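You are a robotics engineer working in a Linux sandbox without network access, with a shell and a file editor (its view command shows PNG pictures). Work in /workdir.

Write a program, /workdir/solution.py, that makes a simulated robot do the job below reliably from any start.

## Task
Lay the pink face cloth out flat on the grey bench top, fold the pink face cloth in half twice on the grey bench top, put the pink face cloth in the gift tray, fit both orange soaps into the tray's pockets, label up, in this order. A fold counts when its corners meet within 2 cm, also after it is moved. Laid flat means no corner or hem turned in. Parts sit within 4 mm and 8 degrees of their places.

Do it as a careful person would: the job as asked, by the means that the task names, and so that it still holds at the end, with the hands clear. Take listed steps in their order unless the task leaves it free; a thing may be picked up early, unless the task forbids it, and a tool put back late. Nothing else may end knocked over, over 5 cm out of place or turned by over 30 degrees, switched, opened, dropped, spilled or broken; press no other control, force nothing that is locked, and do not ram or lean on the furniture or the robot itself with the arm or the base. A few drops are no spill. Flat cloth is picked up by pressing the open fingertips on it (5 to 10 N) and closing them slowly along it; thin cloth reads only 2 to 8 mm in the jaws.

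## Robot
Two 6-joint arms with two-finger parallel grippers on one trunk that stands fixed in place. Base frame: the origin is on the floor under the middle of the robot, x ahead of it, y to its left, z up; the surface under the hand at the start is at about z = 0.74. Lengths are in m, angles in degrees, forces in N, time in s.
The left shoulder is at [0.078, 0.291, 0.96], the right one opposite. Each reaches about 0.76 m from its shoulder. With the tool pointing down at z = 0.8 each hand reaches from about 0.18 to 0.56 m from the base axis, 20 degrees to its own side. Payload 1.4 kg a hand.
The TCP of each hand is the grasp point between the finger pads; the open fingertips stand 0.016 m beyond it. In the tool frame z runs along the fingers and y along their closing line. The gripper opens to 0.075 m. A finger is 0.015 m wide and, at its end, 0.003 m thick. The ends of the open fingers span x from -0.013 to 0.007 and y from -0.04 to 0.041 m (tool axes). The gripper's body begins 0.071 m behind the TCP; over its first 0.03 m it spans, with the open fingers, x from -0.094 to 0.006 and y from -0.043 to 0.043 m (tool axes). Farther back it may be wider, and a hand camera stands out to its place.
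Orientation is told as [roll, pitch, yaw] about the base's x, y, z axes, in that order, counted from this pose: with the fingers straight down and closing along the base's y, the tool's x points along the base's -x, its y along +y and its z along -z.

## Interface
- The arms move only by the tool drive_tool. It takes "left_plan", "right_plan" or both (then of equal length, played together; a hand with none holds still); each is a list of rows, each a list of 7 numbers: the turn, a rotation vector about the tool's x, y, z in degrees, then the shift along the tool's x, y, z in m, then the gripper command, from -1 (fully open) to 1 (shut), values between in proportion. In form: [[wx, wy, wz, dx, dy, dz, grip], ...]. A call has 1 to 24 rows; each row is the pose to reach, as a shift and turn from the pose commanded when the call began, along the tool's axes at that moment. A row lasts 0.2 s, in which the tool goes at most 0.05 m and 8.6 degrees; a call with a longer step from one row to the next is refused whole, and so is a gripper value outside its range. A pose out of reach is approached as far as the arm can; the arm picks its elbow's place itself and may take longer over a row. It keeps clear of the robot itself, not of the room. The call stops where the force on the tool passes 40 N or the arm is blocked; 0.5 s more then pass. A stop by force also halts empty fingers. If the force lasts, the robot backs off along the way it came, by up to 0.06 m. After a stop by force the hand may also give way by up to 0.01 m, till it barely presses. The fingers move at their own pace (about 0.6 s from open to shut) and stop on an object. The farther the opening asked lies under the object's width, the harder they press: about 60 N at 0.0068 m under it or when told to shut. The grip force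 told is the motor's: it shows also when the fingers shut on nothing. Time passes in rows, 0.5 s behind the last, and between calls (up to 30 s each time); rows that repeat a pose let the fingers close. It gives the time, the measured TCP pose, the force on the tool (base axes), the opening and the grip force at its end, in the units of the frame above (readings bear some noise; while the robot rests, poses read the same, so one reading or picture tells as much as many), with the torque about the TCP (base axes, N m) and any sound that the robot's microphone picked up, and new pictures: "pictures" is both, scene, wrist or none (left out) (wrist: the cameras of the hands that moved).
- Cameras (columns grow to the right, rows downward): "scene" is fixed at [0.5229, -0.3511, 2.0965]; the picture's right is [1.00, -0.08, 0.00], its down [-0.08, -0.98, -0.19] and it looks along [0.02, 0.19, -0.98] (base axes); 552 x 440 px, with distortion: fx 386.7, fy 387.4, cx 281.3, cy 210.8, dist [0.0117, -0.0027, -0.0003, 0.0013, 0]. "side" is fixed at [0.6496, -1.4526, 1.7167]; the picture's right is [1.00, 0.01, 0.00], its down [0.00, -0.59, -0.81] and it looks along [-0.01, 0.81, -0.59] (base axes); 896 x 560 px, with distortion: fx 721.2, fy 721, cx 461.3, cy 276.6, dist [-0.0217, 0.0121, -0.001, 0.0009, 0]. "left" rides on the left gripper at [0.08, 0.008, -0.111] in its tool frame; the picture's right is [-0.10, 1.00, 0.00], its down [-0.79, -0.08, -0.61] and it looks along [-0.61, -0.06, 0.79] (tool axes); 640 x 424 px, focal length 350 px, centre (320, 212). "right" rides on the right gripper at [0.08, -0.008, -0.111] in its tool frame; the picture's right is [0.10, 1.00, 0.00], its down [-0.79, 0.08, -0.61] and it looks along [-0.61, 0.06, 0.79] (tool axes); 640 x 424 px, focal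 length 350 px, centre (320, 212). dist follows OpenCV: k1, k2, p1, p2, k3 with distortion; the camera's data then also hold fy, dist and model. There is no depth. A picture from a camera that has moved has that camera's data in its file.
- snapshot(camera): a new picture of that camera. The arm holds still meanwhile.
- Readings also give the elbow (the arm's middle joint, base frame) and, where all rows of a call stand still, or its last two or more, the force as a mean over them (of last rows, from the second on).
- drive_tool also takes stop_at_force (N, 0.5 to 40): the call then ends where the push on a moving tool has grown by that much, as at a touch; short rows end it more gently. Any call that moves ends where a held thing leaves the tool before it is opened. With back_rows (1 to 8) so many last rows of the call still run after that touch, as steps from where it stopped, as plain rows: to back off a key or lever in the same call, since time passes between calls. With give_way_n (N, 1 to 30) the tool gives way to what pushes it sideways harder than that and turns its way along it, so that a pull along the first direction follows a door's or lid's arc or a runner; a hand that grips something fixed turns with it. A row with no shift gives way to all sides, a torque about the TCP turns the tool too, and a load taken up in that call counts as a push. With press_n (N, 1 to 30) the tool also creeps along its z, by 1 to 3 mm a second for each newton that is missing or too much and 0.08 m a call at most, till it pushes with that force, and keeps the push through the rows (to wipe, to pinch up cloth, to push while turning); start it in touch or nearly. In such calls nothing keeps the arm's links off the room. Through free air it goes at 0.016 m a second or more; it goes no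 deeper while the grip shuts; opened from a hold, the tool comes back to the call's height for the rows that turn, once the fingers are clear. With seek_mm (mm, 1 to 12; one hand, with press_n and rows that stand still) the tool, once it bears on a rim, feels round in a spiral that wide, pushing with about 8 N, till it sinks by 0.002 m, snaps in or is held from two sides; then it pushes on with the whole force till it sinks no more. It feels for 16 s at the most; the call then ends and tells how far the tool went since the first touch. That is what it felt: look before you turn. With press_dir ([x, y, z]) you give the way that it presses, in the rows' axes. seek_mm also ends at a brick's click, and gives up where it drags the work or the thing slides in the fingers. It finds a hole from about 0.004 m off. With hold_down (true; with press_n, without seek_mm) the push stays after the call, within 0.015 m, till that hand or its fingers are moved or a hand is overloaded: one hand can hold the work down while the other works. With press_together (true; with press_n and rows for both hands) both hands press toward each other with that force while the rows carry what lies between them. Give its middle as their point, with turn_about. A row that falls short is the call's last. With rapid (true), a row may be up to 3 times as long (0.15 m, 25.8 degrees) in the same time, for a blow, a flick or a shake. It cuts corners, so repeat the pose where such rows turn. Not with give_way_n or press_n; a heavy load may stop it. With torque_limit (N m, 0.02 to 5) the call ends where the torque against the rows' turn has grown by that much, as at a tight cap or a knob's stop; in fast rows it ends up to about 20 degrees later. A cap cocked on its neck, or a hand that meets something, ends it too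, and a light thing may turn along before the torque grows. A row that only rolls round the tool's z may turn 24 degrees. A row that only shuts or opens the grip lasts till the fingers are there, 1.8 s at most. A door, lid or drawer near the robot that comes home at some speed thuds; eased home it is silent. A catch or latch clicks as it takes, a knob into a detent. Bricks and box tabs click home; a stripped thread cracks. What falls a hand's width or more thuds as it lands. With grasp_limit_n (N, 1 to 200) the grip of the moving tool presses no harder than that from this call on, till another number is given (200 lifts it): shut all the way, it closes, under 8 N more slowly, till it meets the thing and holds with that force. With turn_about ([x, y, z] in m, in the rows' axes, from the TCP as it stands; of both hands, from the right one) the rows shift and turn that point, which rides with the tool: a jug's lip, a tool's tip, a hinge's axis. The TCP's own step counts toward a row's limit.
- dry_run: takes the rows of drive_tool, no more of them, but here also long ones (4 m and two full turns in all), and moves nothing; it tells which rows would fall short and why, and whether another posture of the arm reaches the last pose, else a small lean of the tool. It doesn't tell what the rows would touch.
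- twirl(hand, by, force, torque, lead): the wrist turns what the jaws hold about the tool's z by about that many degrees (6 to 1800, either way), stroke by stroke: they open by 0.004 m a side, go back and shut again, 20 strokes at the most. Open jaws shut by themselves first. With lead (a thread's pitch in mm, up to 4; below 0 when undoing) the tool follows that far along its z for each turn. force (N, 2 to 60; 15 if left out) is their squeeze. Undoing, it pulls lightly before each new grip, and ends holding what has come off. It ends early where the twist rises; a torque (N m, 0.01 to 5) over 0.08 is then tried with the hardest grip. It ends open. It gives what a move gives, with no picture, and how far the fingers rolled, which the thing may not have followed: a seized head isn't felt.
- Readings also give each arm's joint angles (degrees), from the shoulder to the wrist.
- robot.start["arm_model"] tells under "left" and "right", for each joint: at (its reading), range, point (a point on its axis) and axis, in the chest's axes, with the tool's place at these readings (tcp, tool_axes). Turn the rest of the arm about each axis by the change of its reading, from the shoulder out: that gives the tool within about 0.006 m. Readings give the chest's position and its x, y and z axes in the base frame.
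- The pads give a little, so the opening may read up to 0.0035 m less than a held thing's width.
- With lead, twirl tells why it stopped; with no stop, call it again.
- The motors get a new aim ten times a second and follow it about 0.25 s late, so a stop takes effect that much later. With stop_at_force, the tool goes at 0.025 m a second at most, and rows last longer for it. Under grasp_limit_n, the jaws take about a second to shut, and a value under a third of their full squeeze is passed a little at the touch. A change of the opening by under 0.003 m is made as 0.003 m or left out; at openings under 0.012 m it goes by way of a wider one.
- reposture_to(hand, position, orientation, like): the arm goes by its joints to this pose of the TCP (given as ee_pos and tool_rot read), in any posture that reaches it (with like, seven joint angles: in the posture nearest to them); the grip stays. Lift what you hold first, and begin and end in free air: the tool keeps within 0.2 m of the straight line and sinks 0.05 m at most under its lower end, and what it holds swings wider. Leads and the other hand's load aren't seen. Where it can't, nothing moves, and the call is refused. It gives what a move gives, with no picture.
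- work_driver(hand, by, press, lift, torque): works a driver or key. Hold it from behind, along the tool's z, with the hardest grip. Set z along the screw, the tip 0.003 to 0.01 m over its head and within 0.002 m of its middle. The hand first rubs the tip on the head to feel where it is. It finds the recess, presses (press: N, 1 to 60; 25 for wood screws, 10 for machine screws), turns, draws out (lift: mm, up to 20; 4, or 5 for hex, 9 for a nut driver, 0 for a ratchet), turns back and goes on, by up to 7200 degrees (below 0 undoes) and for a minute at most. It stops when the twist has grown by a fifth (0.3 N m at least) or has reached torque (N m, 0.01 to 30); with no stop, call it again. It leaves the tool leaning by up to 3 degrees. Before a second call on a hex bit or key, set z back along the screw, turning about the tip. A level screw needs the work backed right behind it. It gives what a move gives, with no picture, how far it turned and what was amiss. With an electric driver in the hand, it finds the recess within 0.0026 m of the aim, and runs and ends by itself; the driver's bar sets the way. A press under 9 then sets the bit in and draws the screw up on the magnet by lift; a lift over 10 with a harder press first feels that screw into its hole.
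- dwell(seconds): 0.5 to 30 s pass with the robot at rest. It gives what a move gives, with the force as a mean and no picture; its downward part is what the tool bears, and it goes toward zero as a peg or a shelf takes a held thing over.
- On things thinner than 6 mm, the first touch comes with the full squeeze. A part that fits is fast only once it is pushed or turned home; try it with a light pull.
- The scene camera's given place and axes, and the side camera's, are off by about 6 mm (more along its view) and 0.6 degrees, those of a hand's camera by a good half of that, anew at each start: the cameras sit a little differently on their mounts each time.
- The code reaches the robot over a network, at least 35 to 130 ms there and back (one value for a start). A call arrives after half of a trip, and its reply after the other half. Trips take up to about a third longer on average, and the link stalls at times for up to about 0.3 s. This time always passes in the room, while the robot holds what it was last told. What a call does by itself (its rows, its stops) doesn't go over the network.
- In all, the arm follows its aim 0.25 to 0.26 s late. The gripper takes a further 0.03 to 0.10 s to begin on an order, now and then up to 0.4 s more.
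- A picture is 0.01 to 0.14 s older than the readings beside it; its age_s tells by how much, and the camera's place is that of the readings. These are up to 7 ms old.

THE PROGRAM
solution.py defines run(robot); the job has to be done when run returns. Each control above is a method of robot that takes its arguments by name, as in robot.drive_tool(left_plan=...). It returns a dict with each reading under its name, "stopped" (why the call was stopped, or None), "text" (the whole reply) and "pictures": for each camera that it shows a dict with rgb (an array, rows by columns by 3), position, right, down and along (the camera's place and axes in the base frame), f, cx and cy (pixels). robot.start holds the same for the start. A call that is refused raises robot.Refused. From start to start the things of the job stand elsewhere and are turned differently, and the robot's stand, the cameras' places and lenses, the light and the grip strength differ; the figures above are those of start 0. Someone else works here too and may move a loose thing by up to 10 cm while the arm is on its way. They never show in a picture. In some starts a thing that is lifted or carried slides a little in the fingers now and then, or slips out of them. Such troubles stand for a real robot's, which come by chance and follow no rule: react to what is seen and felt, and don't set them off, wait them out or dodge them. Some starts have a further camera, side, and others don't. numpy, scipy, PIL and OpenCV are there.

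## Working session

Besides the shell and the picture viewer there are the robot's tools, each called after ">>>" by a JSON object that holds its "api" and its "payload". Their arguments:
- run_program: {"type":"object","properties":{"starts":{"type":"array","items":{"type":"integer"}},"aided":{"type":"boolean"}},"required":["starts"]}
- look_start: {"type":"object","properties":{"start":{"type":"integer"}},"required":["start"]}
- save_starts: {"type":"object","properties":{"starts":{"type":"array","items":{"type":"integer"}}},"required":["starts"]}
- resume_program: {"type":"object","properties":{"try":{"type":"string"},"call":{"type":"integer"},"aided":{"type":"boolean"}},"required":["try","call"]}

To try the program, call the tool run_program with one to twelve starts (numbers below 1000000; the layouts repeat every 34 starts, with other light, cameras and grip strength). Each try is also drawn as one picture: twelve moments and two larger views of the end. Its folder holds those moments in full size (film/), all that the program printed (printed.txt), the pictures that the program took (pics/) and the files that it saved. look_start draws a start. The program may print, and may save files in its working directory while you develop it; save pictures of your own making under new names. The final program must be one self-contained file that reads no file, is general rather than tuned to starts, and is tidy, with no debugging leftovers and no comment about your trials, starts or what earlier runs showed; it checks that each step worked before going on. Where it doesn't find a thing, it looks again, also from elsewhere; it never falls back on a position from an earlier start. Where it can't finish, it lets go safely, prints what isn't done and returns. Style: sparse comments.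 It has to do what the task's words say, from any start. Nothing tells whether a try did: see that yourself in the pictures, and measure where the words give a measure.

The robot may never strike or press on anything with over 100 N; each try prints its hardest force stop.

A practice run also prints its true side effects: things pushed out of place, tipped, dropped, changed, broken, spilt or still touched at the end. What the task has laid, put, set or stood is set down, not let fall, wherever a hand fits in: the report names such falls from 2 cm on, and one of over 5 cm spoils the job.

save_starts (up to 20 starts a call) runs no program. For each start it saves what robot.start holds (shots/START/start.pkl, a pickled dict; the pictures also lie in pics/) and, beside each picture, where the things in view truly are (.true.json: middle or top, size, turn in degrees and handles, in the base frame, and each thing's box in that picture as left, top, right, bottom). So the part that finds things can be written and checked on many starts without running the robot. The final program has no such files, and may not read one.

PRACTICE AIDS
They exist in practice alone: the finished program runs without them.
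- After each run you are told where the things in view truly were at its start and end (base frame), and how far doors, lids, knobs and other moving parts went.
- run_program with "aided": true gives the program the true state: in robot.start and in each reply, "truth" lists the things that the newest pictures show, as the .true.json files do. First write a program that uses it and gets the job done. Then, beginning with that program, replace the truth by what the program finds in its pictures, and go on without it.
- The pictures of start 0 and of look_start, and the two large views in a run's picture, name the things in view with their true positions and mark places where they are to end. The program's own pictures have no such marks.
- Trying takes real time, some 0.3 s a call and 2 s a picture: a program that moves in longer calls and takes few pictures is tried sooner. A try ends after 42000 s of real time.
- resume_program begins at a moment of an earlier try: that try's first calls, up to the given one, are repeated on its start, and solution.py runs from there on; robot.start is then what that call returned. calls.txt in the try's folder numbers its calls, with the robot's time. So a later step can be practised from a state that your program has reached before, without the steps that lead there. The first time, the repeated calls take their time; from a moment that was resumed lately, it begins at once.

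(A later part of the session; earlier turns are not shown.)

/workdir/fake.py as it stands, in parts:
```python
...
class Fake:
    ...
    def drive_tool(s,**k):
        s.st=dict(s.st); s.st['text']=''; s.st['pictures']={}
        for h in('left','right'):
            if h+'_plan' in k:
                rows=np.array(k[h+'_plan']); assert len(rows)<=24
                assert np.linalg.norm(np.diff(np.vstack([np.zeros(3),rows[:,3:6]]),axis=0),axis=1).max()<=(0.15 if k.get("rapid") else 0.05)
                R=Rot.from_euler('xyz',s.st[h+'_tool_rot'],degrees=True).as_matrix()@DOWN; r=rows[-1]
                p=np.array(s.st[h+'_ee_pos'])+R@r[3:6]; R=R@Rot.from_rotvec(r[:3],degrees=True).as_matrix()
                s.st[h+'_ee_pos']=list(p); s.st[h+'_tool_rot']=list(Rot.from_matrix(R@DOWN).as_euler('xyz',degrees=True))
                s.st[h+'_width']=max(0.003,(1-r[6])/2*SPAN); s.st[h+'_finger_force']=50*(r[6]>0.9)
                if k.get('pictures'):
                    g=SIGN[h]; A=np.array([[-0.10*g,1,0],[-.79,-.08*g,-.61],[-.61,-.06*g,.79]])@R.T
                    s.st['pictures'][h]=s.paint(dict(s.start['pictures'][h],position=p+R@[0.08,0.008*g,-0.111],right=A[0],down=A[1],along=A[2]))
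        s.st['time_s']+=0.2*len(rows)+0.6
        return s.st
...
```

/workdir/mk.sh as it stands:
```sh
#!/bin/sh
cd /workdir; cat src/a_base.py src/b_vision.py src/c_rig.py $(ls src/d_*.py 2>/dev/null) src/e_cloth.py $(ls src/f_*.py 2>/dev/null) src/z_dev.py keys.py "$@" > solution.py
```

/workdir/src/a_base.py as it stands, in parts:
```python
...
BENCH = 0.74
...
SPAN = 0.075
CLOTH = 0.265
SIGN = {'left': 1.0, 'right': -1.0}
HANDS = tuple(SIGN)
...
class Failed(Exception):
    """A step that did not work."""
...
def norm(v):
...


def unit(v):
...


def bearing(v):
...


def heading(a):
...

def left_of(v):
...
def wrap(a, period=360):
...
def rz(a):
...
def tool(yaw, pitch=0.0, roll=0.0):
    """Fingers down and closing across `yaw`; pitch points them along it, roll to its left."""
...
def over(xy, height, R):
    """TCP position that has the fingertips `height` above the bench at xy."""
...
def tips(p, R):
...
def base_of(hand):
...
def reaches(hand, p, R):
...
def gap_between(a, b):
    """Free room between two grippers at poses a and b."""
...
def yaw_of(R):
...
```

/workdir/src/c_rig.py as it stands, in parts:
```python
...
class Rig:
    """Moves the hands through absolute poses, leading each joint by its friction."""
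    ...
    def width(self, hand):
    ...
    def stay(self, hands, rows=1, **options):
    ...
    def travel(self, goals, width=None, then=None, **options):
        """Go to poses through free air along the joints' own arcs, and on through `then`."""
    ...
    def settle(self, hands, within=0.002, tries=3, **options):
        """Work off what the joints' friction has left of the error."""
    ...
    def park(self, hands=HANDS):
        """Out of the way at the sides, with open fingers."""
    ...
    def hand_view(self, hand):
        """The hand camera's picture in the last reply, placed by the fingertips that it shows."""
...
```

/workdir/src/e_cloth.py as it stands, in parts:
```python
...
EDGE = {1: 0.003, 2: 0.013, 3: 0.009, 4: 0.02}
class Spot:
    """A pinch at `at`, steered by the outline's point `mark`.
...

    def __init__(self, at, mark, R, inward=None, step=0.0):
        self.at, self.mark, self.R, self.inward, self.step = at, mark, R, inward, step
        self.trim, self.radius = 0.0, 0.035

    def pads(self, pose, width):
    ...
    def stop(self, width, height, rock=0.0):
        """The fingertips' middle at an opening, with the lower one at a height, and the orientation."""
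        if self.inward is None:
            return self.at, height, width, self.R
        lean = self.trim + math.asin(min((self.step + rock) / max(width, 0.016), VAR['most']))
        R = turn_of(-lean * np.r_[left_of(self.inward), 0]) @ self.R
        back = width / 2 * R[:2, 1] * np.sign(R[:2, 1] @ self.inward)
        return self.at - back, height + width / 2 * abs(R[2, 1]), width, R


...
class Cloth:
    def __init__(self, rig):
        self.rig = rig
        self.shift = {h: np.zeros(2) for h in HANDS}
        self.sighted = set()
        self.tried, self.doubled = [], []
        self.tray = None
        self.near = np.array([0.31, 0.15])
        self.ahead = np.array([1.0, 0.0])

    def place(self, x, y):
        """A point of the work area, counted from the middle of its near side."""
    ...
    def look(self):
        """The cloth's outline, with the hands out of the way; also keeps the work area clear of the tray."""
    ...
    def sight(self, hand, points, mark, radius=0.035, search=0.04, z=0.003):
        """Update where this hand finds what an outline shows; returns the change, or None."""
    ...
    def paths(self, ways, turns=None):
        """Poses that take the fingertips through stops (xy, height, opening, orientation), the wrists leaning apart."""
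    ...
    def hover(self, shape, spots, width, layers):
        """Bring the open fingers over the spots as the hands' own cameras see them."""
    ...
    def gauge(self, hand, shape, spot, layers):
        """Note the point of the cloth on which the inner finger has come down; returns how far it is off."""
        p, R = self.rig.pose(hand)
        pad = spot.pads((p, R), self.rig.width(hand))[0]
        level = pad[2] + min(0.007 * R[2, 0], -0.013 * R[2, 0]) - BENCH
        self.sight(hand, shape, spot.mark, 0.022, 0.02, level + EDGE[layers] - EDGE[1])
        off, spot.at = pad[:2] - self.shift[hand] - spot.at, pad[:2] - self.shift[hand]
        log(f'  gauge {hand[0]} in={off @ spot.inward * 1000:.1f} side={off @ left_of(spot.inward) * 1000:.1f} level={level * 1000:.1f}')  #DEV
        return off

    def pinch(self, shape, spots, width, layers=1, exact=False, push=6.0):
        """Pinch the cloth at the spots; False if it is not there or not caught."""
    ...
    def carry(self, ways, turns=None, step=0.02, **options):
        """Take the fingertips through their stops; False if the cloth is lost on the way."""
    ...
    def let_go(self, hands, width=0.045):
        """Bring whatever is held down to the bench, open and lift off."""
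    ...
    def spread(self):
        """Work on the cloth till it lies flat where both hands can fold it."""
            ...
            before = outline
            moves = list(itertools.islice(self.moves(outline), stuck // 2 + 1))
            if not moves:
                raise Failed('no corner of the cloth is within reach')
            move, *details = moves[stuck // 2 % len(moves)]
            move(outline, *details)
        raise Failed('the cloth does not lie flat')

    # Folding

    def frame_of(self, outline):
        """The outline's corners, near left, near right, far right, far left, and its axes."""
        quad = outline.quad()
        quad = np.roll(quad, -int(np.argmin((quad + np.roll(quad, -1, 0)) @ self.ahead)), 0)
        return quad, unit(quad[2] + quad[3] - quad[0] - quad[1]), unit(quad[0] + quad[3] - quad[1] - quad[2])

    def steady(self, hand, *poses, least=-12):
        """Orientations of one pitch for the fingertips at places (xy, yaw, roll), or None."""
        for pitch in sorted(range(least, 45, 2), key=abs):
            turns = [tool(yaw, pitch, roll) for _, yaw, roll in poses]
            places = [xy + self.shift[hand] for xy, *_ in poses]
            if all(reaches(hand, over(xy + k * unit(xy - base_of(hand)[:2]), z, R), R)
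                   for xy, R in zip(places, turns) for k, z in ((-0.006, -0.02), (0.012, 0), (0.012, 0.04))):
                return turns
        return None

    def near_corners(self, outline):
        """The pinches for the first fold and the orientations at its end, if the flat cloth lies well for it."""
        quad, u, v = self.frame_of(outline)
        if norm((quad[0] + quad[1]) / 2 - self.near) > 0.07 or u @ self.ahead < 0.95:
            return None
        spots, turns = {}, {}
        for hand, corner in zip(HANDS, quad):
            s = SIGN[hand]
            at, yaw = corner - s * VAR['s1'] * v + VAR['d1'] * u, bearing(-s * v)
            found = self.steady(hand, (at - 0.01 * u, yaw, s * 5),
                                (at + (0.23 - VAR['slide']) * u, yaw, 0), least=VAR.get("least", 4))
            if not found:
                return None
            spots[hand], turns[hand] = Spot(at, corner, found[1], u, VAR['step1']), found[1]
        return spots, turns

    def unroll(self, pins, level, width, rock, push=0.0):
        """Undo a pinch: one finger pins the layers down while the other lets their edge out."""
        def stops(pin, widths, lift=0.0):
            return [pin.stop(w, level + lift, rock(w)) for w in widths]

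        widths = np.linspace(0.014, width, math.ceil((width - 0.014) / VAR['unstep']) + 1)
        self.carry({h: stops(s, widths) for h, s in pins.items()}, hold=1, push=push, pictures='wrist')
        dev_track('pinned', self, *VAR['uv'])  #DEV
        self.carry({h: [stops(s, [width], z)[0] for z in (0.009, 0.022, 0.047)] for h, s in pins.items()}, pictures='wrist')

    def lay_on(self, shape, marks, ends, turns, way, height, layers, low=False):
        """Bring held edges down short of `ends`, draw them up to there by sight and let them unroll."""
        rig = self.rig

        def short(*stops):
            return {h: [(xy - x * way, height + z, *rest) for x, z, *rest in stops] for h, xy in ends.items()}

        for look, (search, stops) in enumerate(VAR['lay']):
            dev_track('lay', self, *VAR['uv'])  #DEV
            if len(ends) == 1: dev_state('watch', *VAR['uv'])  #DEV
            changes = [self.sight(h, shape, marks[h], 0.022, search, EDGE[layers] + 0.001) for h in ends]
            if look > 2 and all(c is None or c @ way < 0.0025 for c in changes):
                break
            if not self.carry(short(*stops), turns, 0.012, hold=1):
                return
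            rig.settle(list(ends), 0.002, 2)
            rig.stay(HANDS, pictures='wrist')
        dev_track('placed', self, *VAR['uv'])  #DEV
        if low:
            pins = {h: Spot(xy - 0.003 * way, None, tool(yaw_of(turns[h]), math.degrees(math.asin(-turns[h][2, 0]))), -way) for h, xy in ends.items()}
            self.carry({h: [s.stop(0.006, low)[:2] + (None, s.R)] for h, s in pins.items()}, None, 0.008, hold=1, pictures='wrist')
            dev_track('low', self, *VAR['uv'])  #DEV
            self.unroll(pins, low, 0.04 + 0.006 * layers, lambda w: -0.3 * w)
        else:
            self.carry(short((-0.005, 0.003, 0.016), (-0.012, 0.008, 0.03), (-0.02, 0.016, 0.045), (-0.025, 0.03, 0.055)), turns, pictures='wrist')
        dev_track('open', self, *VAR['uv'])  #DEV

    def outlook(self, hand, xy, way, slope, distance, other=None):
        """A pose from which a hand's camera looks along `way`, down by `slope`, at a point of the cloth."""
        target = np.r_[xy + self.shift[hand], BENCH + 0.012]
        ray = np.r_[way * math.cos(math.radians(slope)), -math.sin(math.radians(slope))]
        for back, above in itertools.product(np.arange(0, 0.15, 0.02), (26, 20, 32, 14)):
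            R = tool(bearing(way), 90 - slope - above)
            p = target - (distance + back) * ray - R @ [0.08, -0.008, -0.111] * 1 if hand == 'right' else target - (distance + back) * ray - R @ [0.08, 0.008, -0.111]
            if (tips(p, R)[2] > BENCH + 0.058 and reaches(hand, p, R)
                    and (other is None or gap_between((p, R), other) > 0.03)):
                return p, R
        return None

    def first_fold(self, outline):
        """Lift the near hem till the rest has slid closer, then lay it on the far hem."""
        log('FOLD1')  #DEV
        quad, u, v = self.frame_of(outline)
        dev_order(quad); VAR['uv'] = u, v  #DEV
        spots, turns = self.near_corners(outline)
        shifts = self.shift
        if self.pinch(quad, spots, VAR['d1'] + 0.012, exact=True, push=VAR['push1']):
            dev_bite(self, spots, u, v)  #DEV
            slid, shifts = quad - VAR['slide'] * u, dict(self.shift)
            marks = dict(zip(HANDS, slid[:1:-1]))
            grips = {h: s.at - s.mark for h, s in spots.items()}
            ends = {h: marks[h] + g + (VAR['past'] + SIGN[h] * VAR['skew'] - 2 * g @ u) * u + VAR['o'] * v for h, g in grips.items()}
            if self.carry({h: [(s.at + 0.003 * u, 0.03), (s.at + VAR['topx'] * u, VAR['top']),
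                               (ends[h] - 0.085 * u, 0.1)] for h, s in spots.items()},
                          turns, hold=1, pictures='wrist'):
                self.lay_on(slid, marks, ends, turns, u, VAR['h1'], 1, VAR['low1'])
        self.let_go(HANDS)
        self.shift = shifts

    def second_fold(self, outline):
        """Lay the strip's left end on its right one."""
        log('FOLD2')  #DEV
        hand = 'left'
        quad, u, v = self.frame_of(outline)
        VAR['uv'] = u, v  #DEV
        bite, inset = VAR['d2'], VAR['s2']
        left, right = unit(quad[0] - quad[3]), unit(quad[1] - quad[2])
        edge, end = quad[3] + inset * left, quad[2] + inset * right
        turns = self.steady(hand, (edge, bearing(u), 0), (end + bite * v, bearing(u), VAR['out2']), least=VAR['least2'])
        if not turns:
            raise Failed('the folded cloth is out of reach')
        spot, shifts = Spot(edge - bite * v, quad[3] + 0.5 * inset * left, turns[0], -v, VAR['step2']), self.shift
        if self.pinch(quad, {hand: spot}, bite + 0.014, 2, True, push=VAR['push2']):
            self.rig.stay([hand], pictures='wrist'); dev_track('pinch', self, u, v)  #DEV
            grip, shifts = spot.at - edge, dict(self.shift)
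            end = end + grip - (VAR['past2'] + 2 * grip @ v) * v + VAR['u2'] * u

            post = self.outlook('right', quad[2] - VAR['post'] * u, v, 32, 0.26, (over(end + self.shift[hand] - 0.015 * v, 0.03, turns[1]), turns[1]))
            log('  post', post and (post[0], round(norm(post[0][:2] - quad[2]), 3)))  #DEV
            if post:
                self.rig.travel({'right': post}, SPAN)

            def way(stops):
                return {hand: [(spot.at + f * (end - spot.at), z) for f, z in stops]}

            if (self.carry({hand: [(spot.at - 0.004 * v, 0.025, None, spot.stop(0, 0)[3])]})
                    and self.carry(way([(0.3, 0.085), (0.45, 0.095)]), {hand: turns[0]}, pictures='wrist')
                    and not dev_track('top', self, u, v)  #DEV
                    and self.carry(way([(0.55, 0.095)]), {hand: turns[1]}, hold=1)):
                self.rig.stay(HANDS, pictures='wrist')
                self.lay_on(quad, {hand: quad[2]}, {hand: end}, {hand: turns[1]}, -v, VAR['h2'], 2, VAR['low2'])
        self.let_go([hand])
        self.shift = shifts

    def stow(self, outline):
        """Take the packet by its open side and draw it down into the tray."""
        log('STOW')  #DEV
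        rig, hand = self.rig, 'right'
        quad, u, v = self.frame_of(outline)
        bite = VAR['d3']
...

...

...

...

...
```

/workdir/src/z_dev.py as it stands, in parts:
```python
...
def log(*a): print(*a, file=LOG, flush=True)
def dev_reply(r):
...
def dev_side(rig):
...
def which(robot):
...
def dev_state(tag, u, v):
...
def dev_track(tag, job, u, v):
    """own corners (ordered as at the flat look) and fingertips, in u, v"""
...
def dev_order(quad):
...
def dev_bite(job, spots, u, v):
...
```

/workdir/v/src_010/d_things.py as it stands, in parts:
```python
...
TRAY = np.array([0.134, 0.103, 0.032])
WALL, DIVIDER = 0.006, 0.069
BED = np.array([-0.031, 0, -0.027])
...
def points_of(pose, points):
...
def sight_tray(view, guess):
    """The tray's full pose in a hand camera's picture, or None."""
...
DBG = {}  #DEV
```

```bash
cd /workdir; cp src/e_cloth.py v/e_cloth_037.py; python3 - <<'E'
s=open('src/e_cloth.py').read()
head=s[:s.index("    # Folding")]
head=head.replace("""        self.shift = {h: np.zeros(2) for h in HANDS}
""","""        self.shift = {h: np.zeros(2) for h in HANDS}
        self.floor = dict.fromkeys(HANDS, 0.0)
""")
head=head.replace("""        self.sight(hand, shape, spot.mark, 0.022, 0.02, level + EDGE[layers] - EDGE[1])
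""","""        self.floor[hand] = level - 0.0015 * layers
        self.sight(hand, shape, spot.mark, 0.63 * spot.radius, 0.02, level + EDGE[layers] - EDGE[1])
""")
head=head.replace("""    def __init__(self, at, mark, R, inward=None, step=0.0):
        self.at, self.mark, self.R, self.inward, self.step = at, mark, R, inward, step
        self.trim, self.radius = 0.0, 0.035
""","""    def __init__(self, at, mark, R, inward=None, step=0.0, radius=0.035):
        self.at, self.mark, self.R, self.inward, self.step, self.radius = at, mark, R, inward, step, radius
        self.trim = 0.0
""").replace("VAR['most']","0.64")
tail='''    # Folding

    def frame_of(self, outline, ahead=None):
        """The outline's corners, near left, near right, far right, far left, and its axes."""
        quad = outline.quad()
        quad = np.roll(quad, -int(np.argmin((quad + np.roll(quad, -1, 0)) @ (self.ahead if ahead is None else ahead))), 0)
        return quad, unit(quad[2] + quad[3] - quad[0] - quad[1]), unit(quad[0] + quad[3] - quad[1] - quad[2])

    def steady(self, hand, *poses, least=-12):
        """Orientations of one pitch for the fingertips at places (xy, yaw, roll), or None."""
        for pitch in sorted(range(least, 45, 2), key=abs):
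            turns = [tool(yaw, pitch, roll) for _, yaw, roll in poses]
            places = [xy + self.shift[hand] for xy, *_ in poses]
            if all(reaches(hand, over(xy + k * unit(xy - base_of(hand)[:2]), z, R), R)
                   for xy, R in zip(places, turns) for k, z in ((-0.006, -0.02), (0.012, 0), (0.012, 0.04))):
                return turns
        return None

    def near_corners(self, outline):
        """The pinches for the first fold, if the flat cloth lies well for it."""
        quad, u, v = self.frame_of(outline)
        if norm((quad[0] + quad[1]) / 2 - self.near) > 0.07 or u @ self.ahead < 0.95:
            return None
        spots = {}
        for hand, corner in zip(HANDS, quad):
            s = SIGN[hand]
            at, yaw = corner - s * VAR['s1'] * v + VAR['d1'] * u, bearing(-s * v)
            turns = self.steady(hand, (at - 0.01 * u, yaw, s * 5), (at + (0.23 - VAR['slide']) * u, yaw, 0), least=14)
            if not turns:
                return None
            spots[hand] = Spot(at, corner, turns[1], u, VAR['step1'])
        return spots

    def unroll(self, pins, level, width, rock=0.0, push=0.0):
        """Undo a pinch: one finger pins the layers down while the other lets their edge out."""
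        def stops(*steps):
            return {h: [s.stop(w, self.floor[h] + level + z, rock * w) for w, z in steps] for h, s in pins.items()}

        widths = np.linspace(0.014, width, math.ceil((width - 0.014) / 0.009) + 1)
        self.carry(stops(*[(w, 0) for w in widths]), hold=1, push=push, pictures='wrist')
        dev_track('pinned', self, *VAR['uv'])  #DEV
        self.carry(stops((width, 0.009), (width, 0.022), (width, 0.047)))

    def lay_on(self, shape, marks, ends, turns, way, layers):
        """Bring held edges down on `ends` by sight, steeply so that nothing slides, and let them unroll."""
        rig, extra = self.rig, 0.008 * (layers - 1)

        def approach(*stops, **options):
            return self.carry({h: [(xy - x * way, self.floor[h] + extra + z) for x, z in stops] for h, xy in ends.items()},
                              turns, 0.015, hold=1, **options)

        def correct(search):
            changes = [self.sight(h, shape, marks[h], 0.022, search, self.floor[h] + EDGE[layers] + 0.001) for h in ends]
            dev_track('lay', self, *VAR['uv'])  #DEV
            if len(ends) == 1: dev_state('watch', *VAR['uv'])  #DEV
            return max(0.0 if c is None else norm(c) for c in changes)

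        if not approach((0.06, 0.09), pictures='wrist'):
            return
        correct(0.06)
        if not approach((0.04, 0.085), (0.02, 0.065), pictures='wrist'):
            return
        correct(0.04)
        for stop in (0.01, 0.045), (0.005, 0.028), (0.005, 0.028):
            if not approach(stop):
                return
            rig.settle(list(ends), 0.002, 2)
            rig.stay(HANDS, pictures='wrist')
            if correct(0.02) < 0.003 and stop[1] < 0.03:
                break
        level = 0.003 + 0.005 * layers
        pins = {h: Spot(xy - 0.003 * way, None, tool(yaw_of(turns[h]), pitch_of(turns[h])), -way) for h, xy in ends.items()}
        if approach((0, 0.012), pictures='wrist'):
            dev_track('placed', self, *VAR['uv'])  #DEV
            self.carry({h: [(*s.stop(0.006, self.floor[h] + level)[:2], None, s.R)] for h, s in pins.items()}, None, 0.008, hold=1, pictures='wrist')
            dev_track('low', self, *VAR['uv'])  #DEV
            self.unroll(pins, level, 0.04 + 0.006 * layers, -0.3)

    def outlook(self, hand, xy, way, slope, distance, other=None):
        """A pose from which a hand's camera looks along `way`, down by `slope`, at a point of the cloth."""
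        target = np.r_[xy + self.shift[hand], BENCH + 0.012]
        ray = np.r_[way * math.cos(math.radians(slope)), -math.sin(math.radians(slope))]
        for back, aside, above in itertools.product(np.arange(0, 0.15, 0.02), (0, -12, 12, -24, 24), (26, 20, 32, 14)):
            R = tool(bearing(way) + aside, 90 - slope - above)
            p = target - (distance + back) * ray - R @ [0.08, 0.008 * SIGN[hand], -0.111]
            if (tips(p, R)[2] > BENCH + 0.058 and reaches(hand, p, R)
                    and (other is None or gap_between((p, R), other) > 0.03)):
                return p, R
        return None

    def first_fold(self, outline):
        """Lift the near hem till the rest has slid closer, then lay it on the far hem."""
        log('FOLD1')  #DEV
        quad, u, v = self.frame_of(outline)
        dev_order(quad); VAR['uv'] = u, v  #DEV
        spots, shifts = self.near_corners(outline), self.shift
        if self.pinch(quad, spots, VAR['d1'] + 0.012, exact=True, push=VAR['push1']):
            dev_bite(self, spots, u, v)  #DEV
            slid, shifts, ends = quad - VAR['slide'] * u, dict(self.shift), {}
            marks, turns = dict(zip(HANDS, slid[:1:-1])), {h: s.R for h, s in spots.items()}
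            for hand, spot in spots.items():
                # A hem that is not doubled over in the jaws gives less when it is let out.
                grip, single = spot.at - spot.mark, self.rig.width(hand) < 0.004
                past = VAR['past'] + SIGN[hand] * VAR['skew'] + VAR['single'] * single
                ends[hand] = marks[hand] + grip + (past - 2 * grip @ u) * u + VAR['o'] * v
            if self.carry({h: [(s.at + 0.003 * u, 0.03), (s.at + VAR['topx'] * u, VAR['top']), (ends[h] - 0.085 * u, 0.1)]
                           for h, s in spots.items()}, turns):
                self.lay_on(slid, marks, ends, turns, u, 1)
        self.let_go(HANDS)
        self.shift = shifts

    def second_fold(self, outline):
        """Lay the strip's left end on its right one."""
        log('FOLD2')  #DEV
        rig, hand = self.rig, 'left'
        quad, u, v = self.frame_of(outline)
        VAR['uv'] = u, v  #DEV
        bite, inset = VAR['d2'], VAR['s2']
        left, right = unit(quad[0] - quad[3]), unit(quad[1] - quad[2])
        edge, end = quad[3] + inset * left, quad[2] + inset * right
        turns = self.steady(hand, (edge, bearing(u), 0), (end + bite * v, bearing(u), VAR['out2']), least=0)
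        if not turns:
            raise Failed('the folded cloth is out of reach')
        spot, shifts = Spot(edge - bite * v, quad[3] + 0.5 * inset * left, turns[0], -v, VAR['step2']), self.shift
        if self.pinch(quad, {hand: spot}, bite + 0.014, 2, True, push=VAR['push2']) and rig.width(hand) > 0.0055:
            rig.stay([hand], pictures='wrist'); dev_track('pinch', self, u, v)  #DEV
            grip, shifts = spot.at - edge, dict(self.shift)
            end = end + grip - (VAR['past2'] + 2 * grip @ v) * v + VAR['u2'] * u

            post = self.outlook('right', quad[2] - VAR['post'] * u, v, 32, 0.26, (over(end + self.shift[hand] - 0.015 * v, 0.03, turns[1]), turns[1]))
            log('  post', post and (post[0], round(norm(post[0][:2] - quad[2]), 3)))  #DEV
            if post:
                rig.travel({'right': post}, SPAN)

            def way(*stops):
                return {hand: [(spot.at + f * (end - spot.at), z) for f, z in stops]}

            if (self.carry({hand: [(spot.at - 0.004 * v, 0.025, None, spot.stop(0, 0)[3])]})
                    and self.carry(way((0.3, 0.085), (0.45, 0.095)), {hand: turns[0]})):
                self.lay_on(quad, {hand: quad[2]}, {hand: end}, {hand: turns[1]}, -v, 2)
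        self.let_go([hand])
        self.shift = shifts

    # Stowing

    def slide(self, hand, shape, centre, side, to, spin, level=0.0):
        """Press the open fingers on the folded cloth, and shift and turn it as a whole."""
        at, to = centre + 0.012 * side, to + 0.012 * heading(bearing(side) + spin)
        for yaw in bearing(side) + np.array([-65, 115, 25, -155]):
            turns = self.steady(hand, (at, yaw, 0), (to, yaw + spin, 0))
            if turns:
                break
        else:
            raise Failed('the folded cloth is out of reach')
        start, end = ({hand: R} for R in turns)
        done = (self.hover(shape, {hand: Spot(at, centre, turns[0], radius=0.06)}, 0.055, 4)
                and self.carry({hand: [(at, level + 0.012)]}, start, 0.01)
                and self.carry({hand: [(at, level + 0.009)]}, start, push=5.0, hold=1))
        if done:
            self.carry({hand: [(to, level + 0.009)]}, end, 0.01, push=5.0, hold=1)
            self.carry({hand: [(to, level + 0.009), (to, level + 0.04)]}, end, 0.015)
        self.let_go([hand])
        return done

    def present(self, outline, inward):
        """Turn the packet's spine, from which `inward` points, toward the robot."""
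        for _ in range(4):
            quad, inward, side = self.frame_of(outline, inward)
            to = self.place(0.095, 0) - min(0.075, self.near[1] - 0.07) * left_of(self.ahead)
            spin = wrap(bearing(self.ahead) + 14 - bearing(inward))
            log('PRESENT', quad.mean(0), to, round(spin)); dev_state('present', inward, side)  #DEV
            if abs(spin) < 15 and norm(to - quad.mean(0)) < 0.035:
                break
            if self.slide('left', quad, quad.mean(0), side, to, spin):
                inward = heading(bearing(inward) + spin)
            outline = self.look()
        return outline, inward

    def stow(self, outline, inward):
        """Take the packet by its spine and draw it over the tray's rim, so that the open side trails in."""
        log('STOW')  #DEV
        rig, hand, bite = self.rig, 'right', VAR['d3']
        quad, u, v = self.frame_of(outline, inward)
        edge = quad[0] + VAR['s3'] * unit(quad[1] - quad[0])

        def landing(tray, at, turn):
            trail, rest = heading(bearing(tray[1][:, 0]) + turn), quad.mean(0) - at
            return points_of(tray, BED)[:2] - (rest @ u + VAR['back3']) * trail - (rest @ v) * left_of(trail), trail

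        at, options = edge + bite * u, []
        poses = (at, bearing(v), 0), (at - 0.03 * u, bearing(v), -8), (at, bearing(v), -40)
        for turn in (0, 90, 180, 270):
            end, trail = landing(self.tray, at, turn)
            yaw = bearing(trail) + 90
            both = self.steady(hand, *poses, (end, yaw, -VAR['land']), least=0)
            turns = both or self.steady(hand, *poses, least=0)
            if turns:
                options.append((pitch_of(turns[0]) + 50 * (not both) + 15 * (turn == 0)
                                + 0.15 * abs(wrap(yaw - bearing(end - base_of(hand)[:2]) - 20))
                                + 300 * max(norm(end + 0.165 * trail - base_of(hand)[:2]) - 0.55, 0), turn, turns[0]))
        if not options:
            raise Failed('the folded cloth is out of reach')
        _, turn, R = min(options, key=lambda o: o[0])
        log('  options', [(round(o[0]), o[1], round(pitch_of(o[2]))) for o in options])  #DEV
        spot = Spot(at, edge, R, u, VAR['step3'], 0.065)

        def pin(tray):
            end, trail = landing(tray, spot.at, turn)
            found = Spot(end, None, rz(math.radians(bearing(trail) - bearing(u))) @ R, trail)
            found.trim = spot.trim + math.radians(VAR['land'])
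            return found

        def down(tray, *stops):
            end = pin(tray)
            return {hand: [(end.at + x * end.inward, z, None, end.stop(0, 0)[3]) for x, z in stops]}

        rig.travel({hand: self.paths(down(self.tray, (0.02, 0.1)))[hand][0][:2]}, 0.06, hold=1, pictures='wrist')
        shift = np.r_[self.shift[hand], 0]
        seen = sight_tray(rig.hand_view(hand), (self.tray[0] + shift, self.tray[1]))
        log('  tray', None if seen is None else (seen[0] - self.tray[0] - shift) * 1000); DBG.clear()  #DEV
        if self.pinch(quad, {hand: spot}, bite + 0.026, 4, True, push=VAR['push3']) and rig.width(hand) > 0.0072:
            tray = self.tray if seen is None else (seen[0] - np.r_[self.shift[hand], 0], seen[1])
            rig.stay([hand], pictures='wrist'); dev_state('held', u, v); VAR['uv'] = pin(tray).inward, left_of(pin(tray).inward)  #DEV
            if (self.carry({hand: [(spot.at + x * u, z) for x, z in ((0.005, 0.05), (0.03, 0.11), (0.04, 0.18))]},
                           {hand: spot.stop(0, 0)[3]})
                    and self.carry(down(tray, (0.165, 0.18)), None, 0.025, hold=1, pictures='wrist')
                    and not dev_state('over', *VAR['uv'])  #DEV
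                    and self.carry(down(tray, (0.165, 0.15), (0.11, 0.128), (0.075, 0.11)), None, 0.014, pictures='wrist')
                    and not dev_state('rim', *VAR['uv'])  #DEV
                    and self.carry(down(tray, (0.045, 0.085), (0.02, 0.055), (0, 0.022)), None, 0.014, hold=1, pictures='wrist')):
                dev_state('down', *VAR['uv'])  #DEV
                self.unroll({hand: pin(tray)}, VAR['low3'], bite + 0.01, push=1.5)
        self.let_go([hand], 0.05)

    def overhang(self, outline):
        """How far the cloth reaches beyond the tray's bed."""
        local = (outline.points - points_of(self.tray, BED)[:2]) @ self.tray[1][:2, :2]
        return abs(local).max() - (TRAY[1] - WALL)
'''
open('src/e_cloth.py','w').write(head+tail)
a=open('src/a_base.py').read()
if 'def pitch_of' not in a:
    a=a.rstrip('\n')+'''


def pitch_of(R):
    return math.degrees(math.asin(R[:2, 2] @ heading(yaw_of(R))))


'''
    open('src/a_base.py','w').write(a)
E
python3 - <<'E'
exec(open('/workdir/src/a_base.py').read())
for y,p,r in ((0,14,0),(90,20,20),(-70,30,-40),(0,10,20)):
    R=tool(y,p,r); print(y,p,r,yaw_of(R),pitch_of(R),math.degrees(math.asin(-R[2,0])))
E
cat > src/x14.py <<'E'

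def defaults():
    VAR.update(k=1, attempts=10, corner=15, soap_attempts=5, feel=4.0, bias={1:0.001,2:0.001,4:-0.003}, post=0.01,
               o=-0.0135, past=-0.0035, single=0.011, skew=-0.002, slide=0.115, top=0.145, topx=-0.04, push1=6.0, step1=0.003, d1=0.027, s1=0.022, shut=0.0012,
               d2=0.034, s2=0.05, step2=0.006, out2=20, past2=0.003, u2=0.002, push2=8.0,
               d3=0.04, s3=0.055, step3=0.012, back3=0.02, push3=8.0, land=0, low3=0.01)
def views(job, targets, u, v, tag, slopes):
    for slope in slopes:
        goals={h:job.outlook(h,xy,way,slope,0.17) for h,(xy,way) in targets.items()}; goals={h:g for h,g in goals.items() if g}
        if goals and job.rig.travel(goals,SPAN,hold=1,pictures='wrist'): dev_state(f'{tag}{slope}',u,v)
        else: log('  no view',tag,slope)
def run(robot):
    try: main(robot)
    except Exception: log('  | EXC',traceback.format_exc()[-600:])
E
cat > src/x15.py <<'E'
STARTS=[2,3,12,19,22,26,5,9,10,8,4,33]
def main(robot):
    dev_reply(robot.start); n=which(robot); i=STARTS.index(n) if n in STARTS else 0; defaults()
    V=dict(land=[0,15][i%2]); VAR.update(V); log('VAR',V)
    rig=Rig(robot); job=Cloth(rig)
    for _ in range(2):
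        VAR['pairs']=None
        o=job.spread(); q,u,v=job.frame_of(o)
        job.first_fold(o); o=job.look()
        if o.area<0.58*CLOTH**2: break
    else: return
    q,u,v=job.frame_of(o); dev_state('fold1',u,v)
    views(job,dict(left=(q[3],-v),right=(q[2],v)),u,v,'strip',(35,)); rig.park(['right'])
    for _ in range(3):
        job.second_fold(o); o=job.look(); dev_state('fold2',u,v)
        if o.area<0.45*CLOTH**2: break
    if o.area>0.36*CLOTH**2: return
    q,u,v=job.frame_of(o)
    views(job,dict(right=(q[2],v)),u,v,'pack',(35,)); rig.park(['right']); inward=-v
    for _ in range(2):
        o,inward=job.present(o,inward)
        job.stow(o,inward); o=job.look(); w=VAR['uv'][0]; dev_state('stow',*VAR['uv'])
        log('off centre',np.array(VAR['uv'])@(o.centre-points_of(job.tray,BED)[:2]),'area',round(o.area/CLOTH**2,3),'overhang',round(job.overhang(o),3))
        if job.overhang(o)<0.06: break
    dev_side(rig); rig.park()
E
./mk.sh src/x14.py src/x15.py; SEQ="[2,3,4,4]" python3 fake.py 4; grep EXC -A8 log.txt; grep -v "carry\|touch\|sight\|^TR" log.txt | cut -c1-150 | head -50
```

```text
0 14 0 0.0 14.0 14.0
90 20 20 90.0 20.0 18.747237251037504
-70 30 -40 -69.99999999999999 29.999999999999993 22.521012118110995
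0 10 20 0.0 10.0 9.391285802043498
4 183.79999999999993
VAR {'land': 0}
LOOK t=3/1 area=1.03 angles=[88, 98, 88, 93] open=0.48 top=0.793 oc=[[0.624, 0.242, 0.742], [0.502, 0.247, 0.746], [0.527, 0.112, 0.743], [0.686, 0.11
FOLD1
  gauge l in=-4.6 side=6.5 level=-5.6
  gauge r in=-2.6 side=-23.0 level=-12.2
NOTE again
  gauge l in=-0.8 side=0.4 level=-5.7
  gauge r in=-1.0 side=-3.1 level=-13.0
  LEVEL l layers=1 bench=-4.0 step=0.0 trim=-5.9
  LEVEL r layers=1 bench=-9.7 step=-1.8 trim=-7.3
  pinch   t=25 l p=[0.319 0.26  0.749] e=[-13.1   1.7  -7.3] rot=[  2. -14. -91.] F=[-0.  0. -1.] w=0.003 ff=50
  pinch   t=25 r p=[0.322 0.031 0.739] e=[-10.6 -12.8 -17.4] rot=[ -1. -11.  90.] F=[ 0. -1. -1.] w=0.003 ff=50
BITE l gauged 26 true 143 r gauged 26 true 106
LOOK t=48/1 area=0.27 angles=[96, 93, 92, 89] open=0.48 top=0.793 oc=[[0.624, 0.242, 0.742], [0.502, 0.247, 0.746], [0.527, 0.112, 0.743], [0.686, 0.1
ST fold1 B[-159, -6] C[-183, 129] D[-61, 124] max=225 z [3, 3, 6, 2] A [687, 117] top 53 t=48
ST strip35 B[-159, -6] C[-183, 129] D[-61, 124] max=225 z [3, 3, 6, 2] A [687, 117] top 53 t=53
FOLD2
  gauge l in=-4.9 side=-22.1 level=-8.5
NOTE again
  gauge l in=-1.1 side=-5.3 level=-9.3
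  LEVEL l layers=2 bench=-8.4 step=-0.1 trim=-6.0
  pinch   t=79 l p=[0.4   0.133 0.737] e=[-15.2  11.6 -19.9] rot=[-13.  -5.   2.] F=[-0.  0. -1.] w=0.003 ff=50
LOOK t=85/2 area=0.27 angles=[96, 93, 92, 89] open=0.48 top=0.793 oc=[[0.624, 0.242, 0.742], [0.502, 0.247, 0.746], [0.527, 0.112, 0.743], [0.686, 0.1
ST fold2 B[-159, -6] C[-183, 129] D[-61, 124] max=225 z [3, 3, 6, 2] A [687, 117] top 53 t=85
ST pack35 B[-159, -6] C[-183, 129] D[-61, 124] max=225 z [3, 3, 6, 2] A [687, 117] top 53 t=90
PRESENT [0.4   0.086] [0.405 0.075] 104
ST present B[6, -159] C[-129, -183] D[-124, -61] max=225 z [3, 3, 6, 2] A [-117, 687] top 53 t=96
LOOK t=118/2 area=0.27 angles=[96, 93, 92, 89] open=0.48 top=0.793 oc=[[0.624, 0.242, 0.742], [0.502, 0.247, 0.746], [0.527, 0.112, 0.743], [0.686, 0.
PRESENT [0.4   0.086] [0.405 0.075] 13
ST present B[-159, -6] C[-183, 129] D[-61, 124] max=225 z [3, 3, 6, 2] A [687, 117] top 53 t=118
STOW
  options [(31, 0, 12), (22, 90, 12), (87, 180, 12), (28, 270, 12)]
  tray None
  gauge r in=-9.3 side=-21.3 level=-8.4
NOTE again
  gauge r in=-2.6 side=-6.3 level=-9.4
  LEVEL r layers=4 bench=-12.6 step=4.4 trim=-4.0
  pinch   t=143 r p=[0.341 0.053 0.718] e=[-23.  -22.7 -36. ] rot=[-29.  -6.  97.] F=[ 0. -1. -1.] w=0.003 ff=50
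LOOK t=151/2 area=0.27 angles=[96, 93, 92, 89] open=0.48 top=0.793 oc=[[0.624, 0.242, 0.742], [0.502, 0.247, 0.746], [0.527, 0.112, 0.743], [0.686, 0.
ST stow B[-159, -6] C[-183, 129] D[-61, 124] max=225 z [3, 3, 6, 2] A [687, 117] top 53 t=151
off centre [-0.037  0.299] area 0.265 overhang 0.284
PRESENT [0.4   0.086] [0.405 0.075] 13
ST present B[-159, -6] C[-183, 129] D[-61, 124] max=225 z [3, 3, 6, 2] A [687, 117] top 53 t=151
STOW
  options [(27, 0, 8), (18, 90, 8), (83, 180, 8), (24, 270, 8)]
  tray None
  gauge r in=-7.6 side=-26.7 level=-7.8
NOTE again
  gauge r in=-2.7 side=0.3 level=-9.0
  LEVEL r layers=4 bench=-12.9 step=4.7 trim=-3.8
```

```bash
cd /workdir; sed -i 's/max(0.003,(1-r\[6\])/max(float(os.environ.get("W",0.008)),(1-r[6])/' fake.py; SEQ="[2,3,3,4,4]" python3 fake.py 4; grep EXC -A8 log.txt; grep -v "carry\|touch\|sight\|^TR\|gauge\|LEVEL" log.txt | cut -c1-120 | head -70; for n in 9 15 24 2; do SEQ="[2,3,3,4,4]" python3 fake.py $n;  grep EXC -A8 log.txt; grep options log.txt; done
```

```text
4 233.0
VAR {'land': 0}
LOOK t=3/1 area=1.03 angles=[88, 98, 88, 93] open=0.48 top=0.793 oc=[[0.624, 0.242, 0.742], [0.502, 0.247, 0.746], [0.52
FOLD1
NOTE again
  pinch   t=25 l p=[0.319 0.26  0.749] e=[-13.1   1.7  -7.3] rot=[  2. -14. -91.] F=[-0.  0. -1.] w=0.008 ff=50
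  pinch   t=25 r p=[0.322 0.031 0.739] e=[-10.6 -12.8 -17.4] rot=[ -1. -11.  90.] F=[ 0. -1. -1.] w=0.008 ff=50
LOOK t=48/1 area=0.53 angles=[95, 89, 94, 92] open=0.48 top=0.793 oc=[[0.624, 0.242, 0.742], [0.502, 0.247, 0.746], [0.5
ST fold1 B[-159, -7] C[-184, 128] D[-62, 124] max=225 z [3, 3, 6, 2] A [686, 121] top 53 t=48
ST strip35 B[-159, -7] C[-184, 128] D[-62, 124] max=225 z [3, 3, 6, 2] A [686, 121] top 53 t=53
FOLD2
NOTE again
  pinch   t=78 l p=[0.4   0.259 0.74 ] e=[-12.9   5.3 -16.2] rot=[-14.  -5.   2.] F=[-0.  0. -1.] w=0.008 ff=50
  post (array([ 0.506, -0.137,  0.894]), 0.16)
ST watch B[-159, -7] C[-184, 128] D[-62, 124] max=225 z [3, 3, 6, 2] A [686, 121] top 53 t=88
ST watch B[-159, -7] C[-184, 128] D[-62, 124] max=225 z [3, 3, 6, 2] A [686, 121] top 53 t=90
ST watch B[-159, -7] C[-184, 128] D[-62, 124] max=225 z [3, 3, 6, 2] A [686, 121] top 53 t=92
ST watch B[-159, -7] C[-184, 128] D[-62, 124] max=225 z [3, 3, 6, 2] A [686, 121] top 53 t=94
LOOK t=105/2 area=0.27 angles=[96, 93, 92, 89] open=0.48 top=0.793 oc=[[0.624, 0.242, 0.742], [0.502, 0.247, 0.746], [0.
ST fold2 B[-159, -7] C[-184, 128] D[-62, 124] max=225 z [3, 3, 6, 2] A [686, 121] top 53 t=105
ST pack35 B[-159, -6] C[-183, 129] D[-61, 124] max=225 z [3, 3, 6, 2] A [687, 117] top 53 t=110
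PRESENT [0.4   0.086] [0.405 0.075] 104
ST present B[6, -159] C[-129, -183] D[-124, -61] max=225 z [3, 3, 6, 2] A [-117, 687] top 53 t=116
LOOK t=139/2 area=0.27 angles=[96, 93, 92, 89] open=0.48 top=0.793 oc=[[0.624, 0.242, 0.742], [0.502, 0.247, 0.746], [0.
PRESENT [0.4   0.086] [0.405 0.075] 13
ST present B[-159, -6] C[-183, 129] D[-61, 124] max=225 z [3, 3, 6, 2] A [687, 117] top 53 t=139
STOW
  options [(31, 0, 12), (22, 90, 12), (87, 180, 12), (28, 270, 12)]
  tray None
NOTE again
  pinch   t=164 r p=[0.341 0.053 0.718] e=[-23.  -22.7 -36. ] rot=[-29.  -6.  97.] F=[ 0. -1. -1.] w=0.008 ff=50
ST held B[-159, -6] C[-183, 129] D[-61, 124] max=225 z [3, 3, 6, 2] A [687, 117] top 53 t=165
ST over B[-157, 25] C[-156, 162] D[-37, 134] max=225 z [3, 3, 6, 2] A [696, -17] top 53 t=171
ST rim B[-157, 25] C[-156, 162] D[-37, 134] max=225 z [3, 3, 6, 2] A [696, -17] top 53 t=174
ST down B[-157, 25] C[-156, 162] D[-37, 134] max=225 z [3, 3, 6, 2] A [696, -17] top 53 t=176
LOOK t=186/3 area=0.27 angles=[96, 93, 92, 89] open=0.48 top=0.793 oc=[[0.624, 0.242, 0.742], [0.502, 0.247, 0.746], [0.
ST stow B[-157, 25] C[-156, 162] D[-37, 134] max=225 z [3, 3, 6, 2] A [696, -17] top 53 t=186
off centre [0.019 0.301] area 0.265 overhang 0.284
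PRESENT [0.4   0.086] [0.405 0.075] 13
ST present B[-159, -6] C[-183, 129] D[-61, 124] max=225 z [3, 3, 6, 2] A [687, 117] top 53 t=186
STOW
  options [(27, 0, 8), (18, 90, 8), (83, 180, 8), (24, 270, 8)]
  tray None
NOTE again
  pinch   t=211 r p=[0.342 0.065 0.718] e=[-21.6 -19.9 -35.9] rot=[-29.  -4.  95.] F=[ 0. -1. -1.] w=0.008 ff=50
ST held B[-159, -6] C[-183, 129] D[-61, 124] max=225 z [3, 3, 6, 2] A [687, 117] top 53 t=212
ST over B[-157, 25] C[-156, 162] D[-37, 134] max=225 z [3, 3, 6, 2] A [696, -17] top 53 t=218
ST rim B[-157, 25] C[-156, 162] D[-37, 134] max=225 z [3, 3, 6, 2] A [696, -17] top 53 t=221
ST down B[-157, 25] C[-156, 162] D[-37, 134] max=225 z [3, 3, 6, 2] A [696, -17] top 53 t=223
LOOK t=233/3 area=0.27 angles=[96, 93, 92, 89] open=0.48 top=0.793 oc=[[0.624, 0.242, 0.742], [0.502, 0.247, 0.746], [0.
ST stow B[-157, 25] C[-156, 162] D[-37, 134] max=225 z [3, 3, 6, 2] A [696, -17] top 53 t=233
off centre [0.019 0.301] area 0.265 overhang 0.284
9 217.40000000000015
  | EXC Traceback (most recent call last):
  File "<string>", line 1789, in run
  File "<string>", line 1798, in main
  File "<string>", line 1257, in spread
Failed: the cloth does not lie flat

15 370.7999999999998
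  options [(39, 0, 14), (17, 90, 14), (82, 180, 14), (86, 270, 14)]
  options [(33, 0, 8), (11, 90, 8), (76, 180, 8), (80, 270, 8)]
24 230.79999999999995
  options [(96, 0, 14), (18, 90, 14), (37, 180, 14), (88, 270, 14)]
  options [(92, 0, 10), (14, 90, 10), (33, 180, 10), (84, 270, 10)]
2 248.19999999999993
  options [(98, 0, 14), (33, 90, 26), (50, 180, 14), (94, 270, 14)]
  options [(94, 0, 10), (33, 90, 26), (46, 180, 10), (90, 270, 10)]
```

>>> {"api": "run_program", "payload": {"starts": [10,4,19,5], "aided": true}}

```text
start 10: the program ran to its end; ended at 269 s after 194 calls; force stops 0; side effects: none; picture: runs/038_start10/film.png
truly, at the start (base frame, m): pink face cloth middle [0.613, 0.449, 0.758], its own corners [[0.604, 0.473, 0.743], [0.485, 0.457, 0.745], [0.521, 0.416, 0.761], [0.678, 0.367, 0.743]], 39% lying open; grey bench top top [0.595, -0.03, 0.74], turned -90.0 degrees; gift tray top [0.557, -0.184, 0.745], turned -140.0 degrees; wooden gift tray middle [0.534, -0.204, 0.756], turned -140.0 degrees; lemongrass guest soap middle [0.284, -0.128, 0.754], turned -98.0 degrees; lemongrass guest soap middle [0.274, -0.206, 0.754], turned -98.0 degrees; white soap tray middle [0.279, -0.167, 0.744], turned -98.0 degrees
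truly, at the end (base frame, m): pink face cloth middle [0.57, -0.162, 0.759], its own corners [[0.647, -0.154, 0.776], [0.663, -0.156, 0.779], [0.666, -0.173, 0.748], [0.63, -0.144, 0.748]], 28% lying open; grey bench top top [0.595, -0.03, 0.74], turned -90.0 degrees; gift tray top [0.556, -0.183, 0.745], turned -140.0 degrees; wooden gift tray middle [0.533, -0.203, 0.756], turned -140.0 degrees; lemongrass guest soap middle [0.284, -0.128, 0.754], turned -98.0 degrees; lemongrass guest soap middle [0.274, -0.206, 0.754], turned -98.0 degrees; white soap tray middle [0.279, -0.167, 0.744], turned -98.0 degrees

start 4: the program ran to its end; ended at 262 s after 205 calls; force stops 1, the hardest at 40 N; side effects: none; picture: runs/038_start4/film.png
truly, at the start (base frame, m): pink face cloth middle [0.625, 0.208, 0.755], its own corners [[0.624, 0.242, 0.742], [0.502, 0.247, 0.746], [0.527, 0.112, 0.743], [0.686, 0.118, 0.743]], 48% lying open; grey bench top top [0.545, -0.18, 0.74], turned -90.0 degrees; gift tray top [0.438, -0.208, 0.745], turned -79.0 degrees; wooden gift tray middle [0.444, -0.238, 0.756], turned -79.0 degrees; lemongrass guest soap middle [0.237, -0.267, 0.754], turned -87.0 degrees; lemongrass guest soap middle [0.241, -0.345, 0.754], turned -87.0 degrees; white soap tray middle [0.239, -0.306, 0.744], turned -87.0 degrees
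truly, at the end (base frame, m): pink face cloth middle [0.423, -0.201, 0.758], its own corners [[0.441, -0.121, 0.766], [0.46, -0.117, 0.753], [0.482, -0.127, 0.754], [0.476, -0.141, 0.748]], 29% lying open; grey bench top top [0.545, -0.18, 0.74], turned -90.0 degrees; gift tray top [0.435, -0.208, 0.745], turned -78.0 degrees; wooden gift tray middle [0.441, -0.238, 0.756], turned -78.0 degrees; lemongrass guest soap middle [0.237, -0.267, 0.754], turned -87.0 degrees; lemongrass guest soap middle [0.241, -0.345, 0.754], turned -87.0 degrees; white soap tray middle [0.239, -0.306, 0.744], turned -87.0 degrees

start 19: the program ran to its end; ended at 307 s after 244 calls; force stops 0; side effects: none; picture: runs/038_start19/film.png
truly, at the start (base frame, m): pink face cloth middle [0.591, 0.442, 0.758], its own corners [[0.572, 0.466, 0.743], [0.465, 0.441, 0.745], [0.5, 0.43, 0.762], [0.657, 0.361, 0.743]], 37% lying open; grey bench top top [0.595, -0.03, 0.74], turned -90.0 degrees; gift tray top [0.479, -0.28, 0.745], turned 72.0 degrees; wooden gift tray middle [0.488, -0.251, 0.756], turned 72.0 degrees; lemongrass guest soap middle [0.292, -0.131, 0.754], turned -100.0 degrees; lemongrass guest soap middle [0.278, -0.208, 0.754], turned -100.0 degrees; white soap tray middle [0.285, -0.17, 0.744], turned -100.0 degrees
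truly, at the end (base frame, m): pink face cloth middle [0.467, -0.261, 0.759], its own corners [[0.553, -0.223, 0.748], [0.562, -0.233, 0.757], [0.559, -0.234, 0.762], [0.445, -0.2, 0.776]], 26% lying open; grey bench top top [0.595, -0.03, 0.74], turned -90.0 degrees; gift tray top [0.474, -0.279, 0.745], turned 71.0 degrees; wooden gift tray middle [0.484, -0.25, 0.756], turned 71.0 degrees; lemongrass guest soap middle [0.292, -0.131, 0.754], turned -100.0 degrees; lemongrass guest soap middle [0.278, -0.208, 0.754], turned -100.0 degrees; white soap tray middle [0.285, -0.17, 0.744], turned -100.0 degrees

start 5: the program ran to its end; ended at 277 s after 211 calls; force stops 0; side effects: none; picture: runs/038_start5/film.png
truly, at the start (base frame, m): pink face cloth middle [0.594, 0.407, 0.757], its own corners [[0.586, 0.433, 0.743], [0.467, 0.4, 0.745], [0.505, 0.36, 0.759], [0.668, 0.336, 0.743]], 39% lying open; grey bench top top [0.595, -0.03, 0.74], turned -90.0 degrees; gift tray top [0.557, -0.186, 0.745], turned -109.0 degrees; wooden gift tray middle [0.547, -0.215, 0.756], turned -109.0 degrees; lemongrass guest soap middle [0.295, -0.103, 0.754], turned -91.0 degrees; lemongrass guest soap middle [0.294, -0.181, 0.754], turned -91.0 degrees; white soap tray middle [0.295, -0.142, 0.744], turned -91.0 degrees
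truly, at the end (base frame, m): pink face cloth middle [0.54, -0.183, 0.758], its own corners [[0.595, -0.126, 0.769], [0.614, -0.13, 0.762], [0.607, -0.13, 0.754], [0.607, -0.135, 0.748]], 25% lying open; grey bench top top [0.595, -0.03, 0.74], turned -90.0 degrees; gift tray top [0.556, -0.185, 0.745], turned -109.0 degrees; wooden gift tray middle [0.546, -0.215, 0.756], turned -109.0 degrees; lemongrass guest soap middle [0.295, -0.103, 0.754], turned -91.0 degrees; lemongrass guest soap middle [0.294, -0.181, 0.754], turned -91.0 degrees; white soap tray middle [0.295, -0.142, 0.744], turned -91.0 degrees
```

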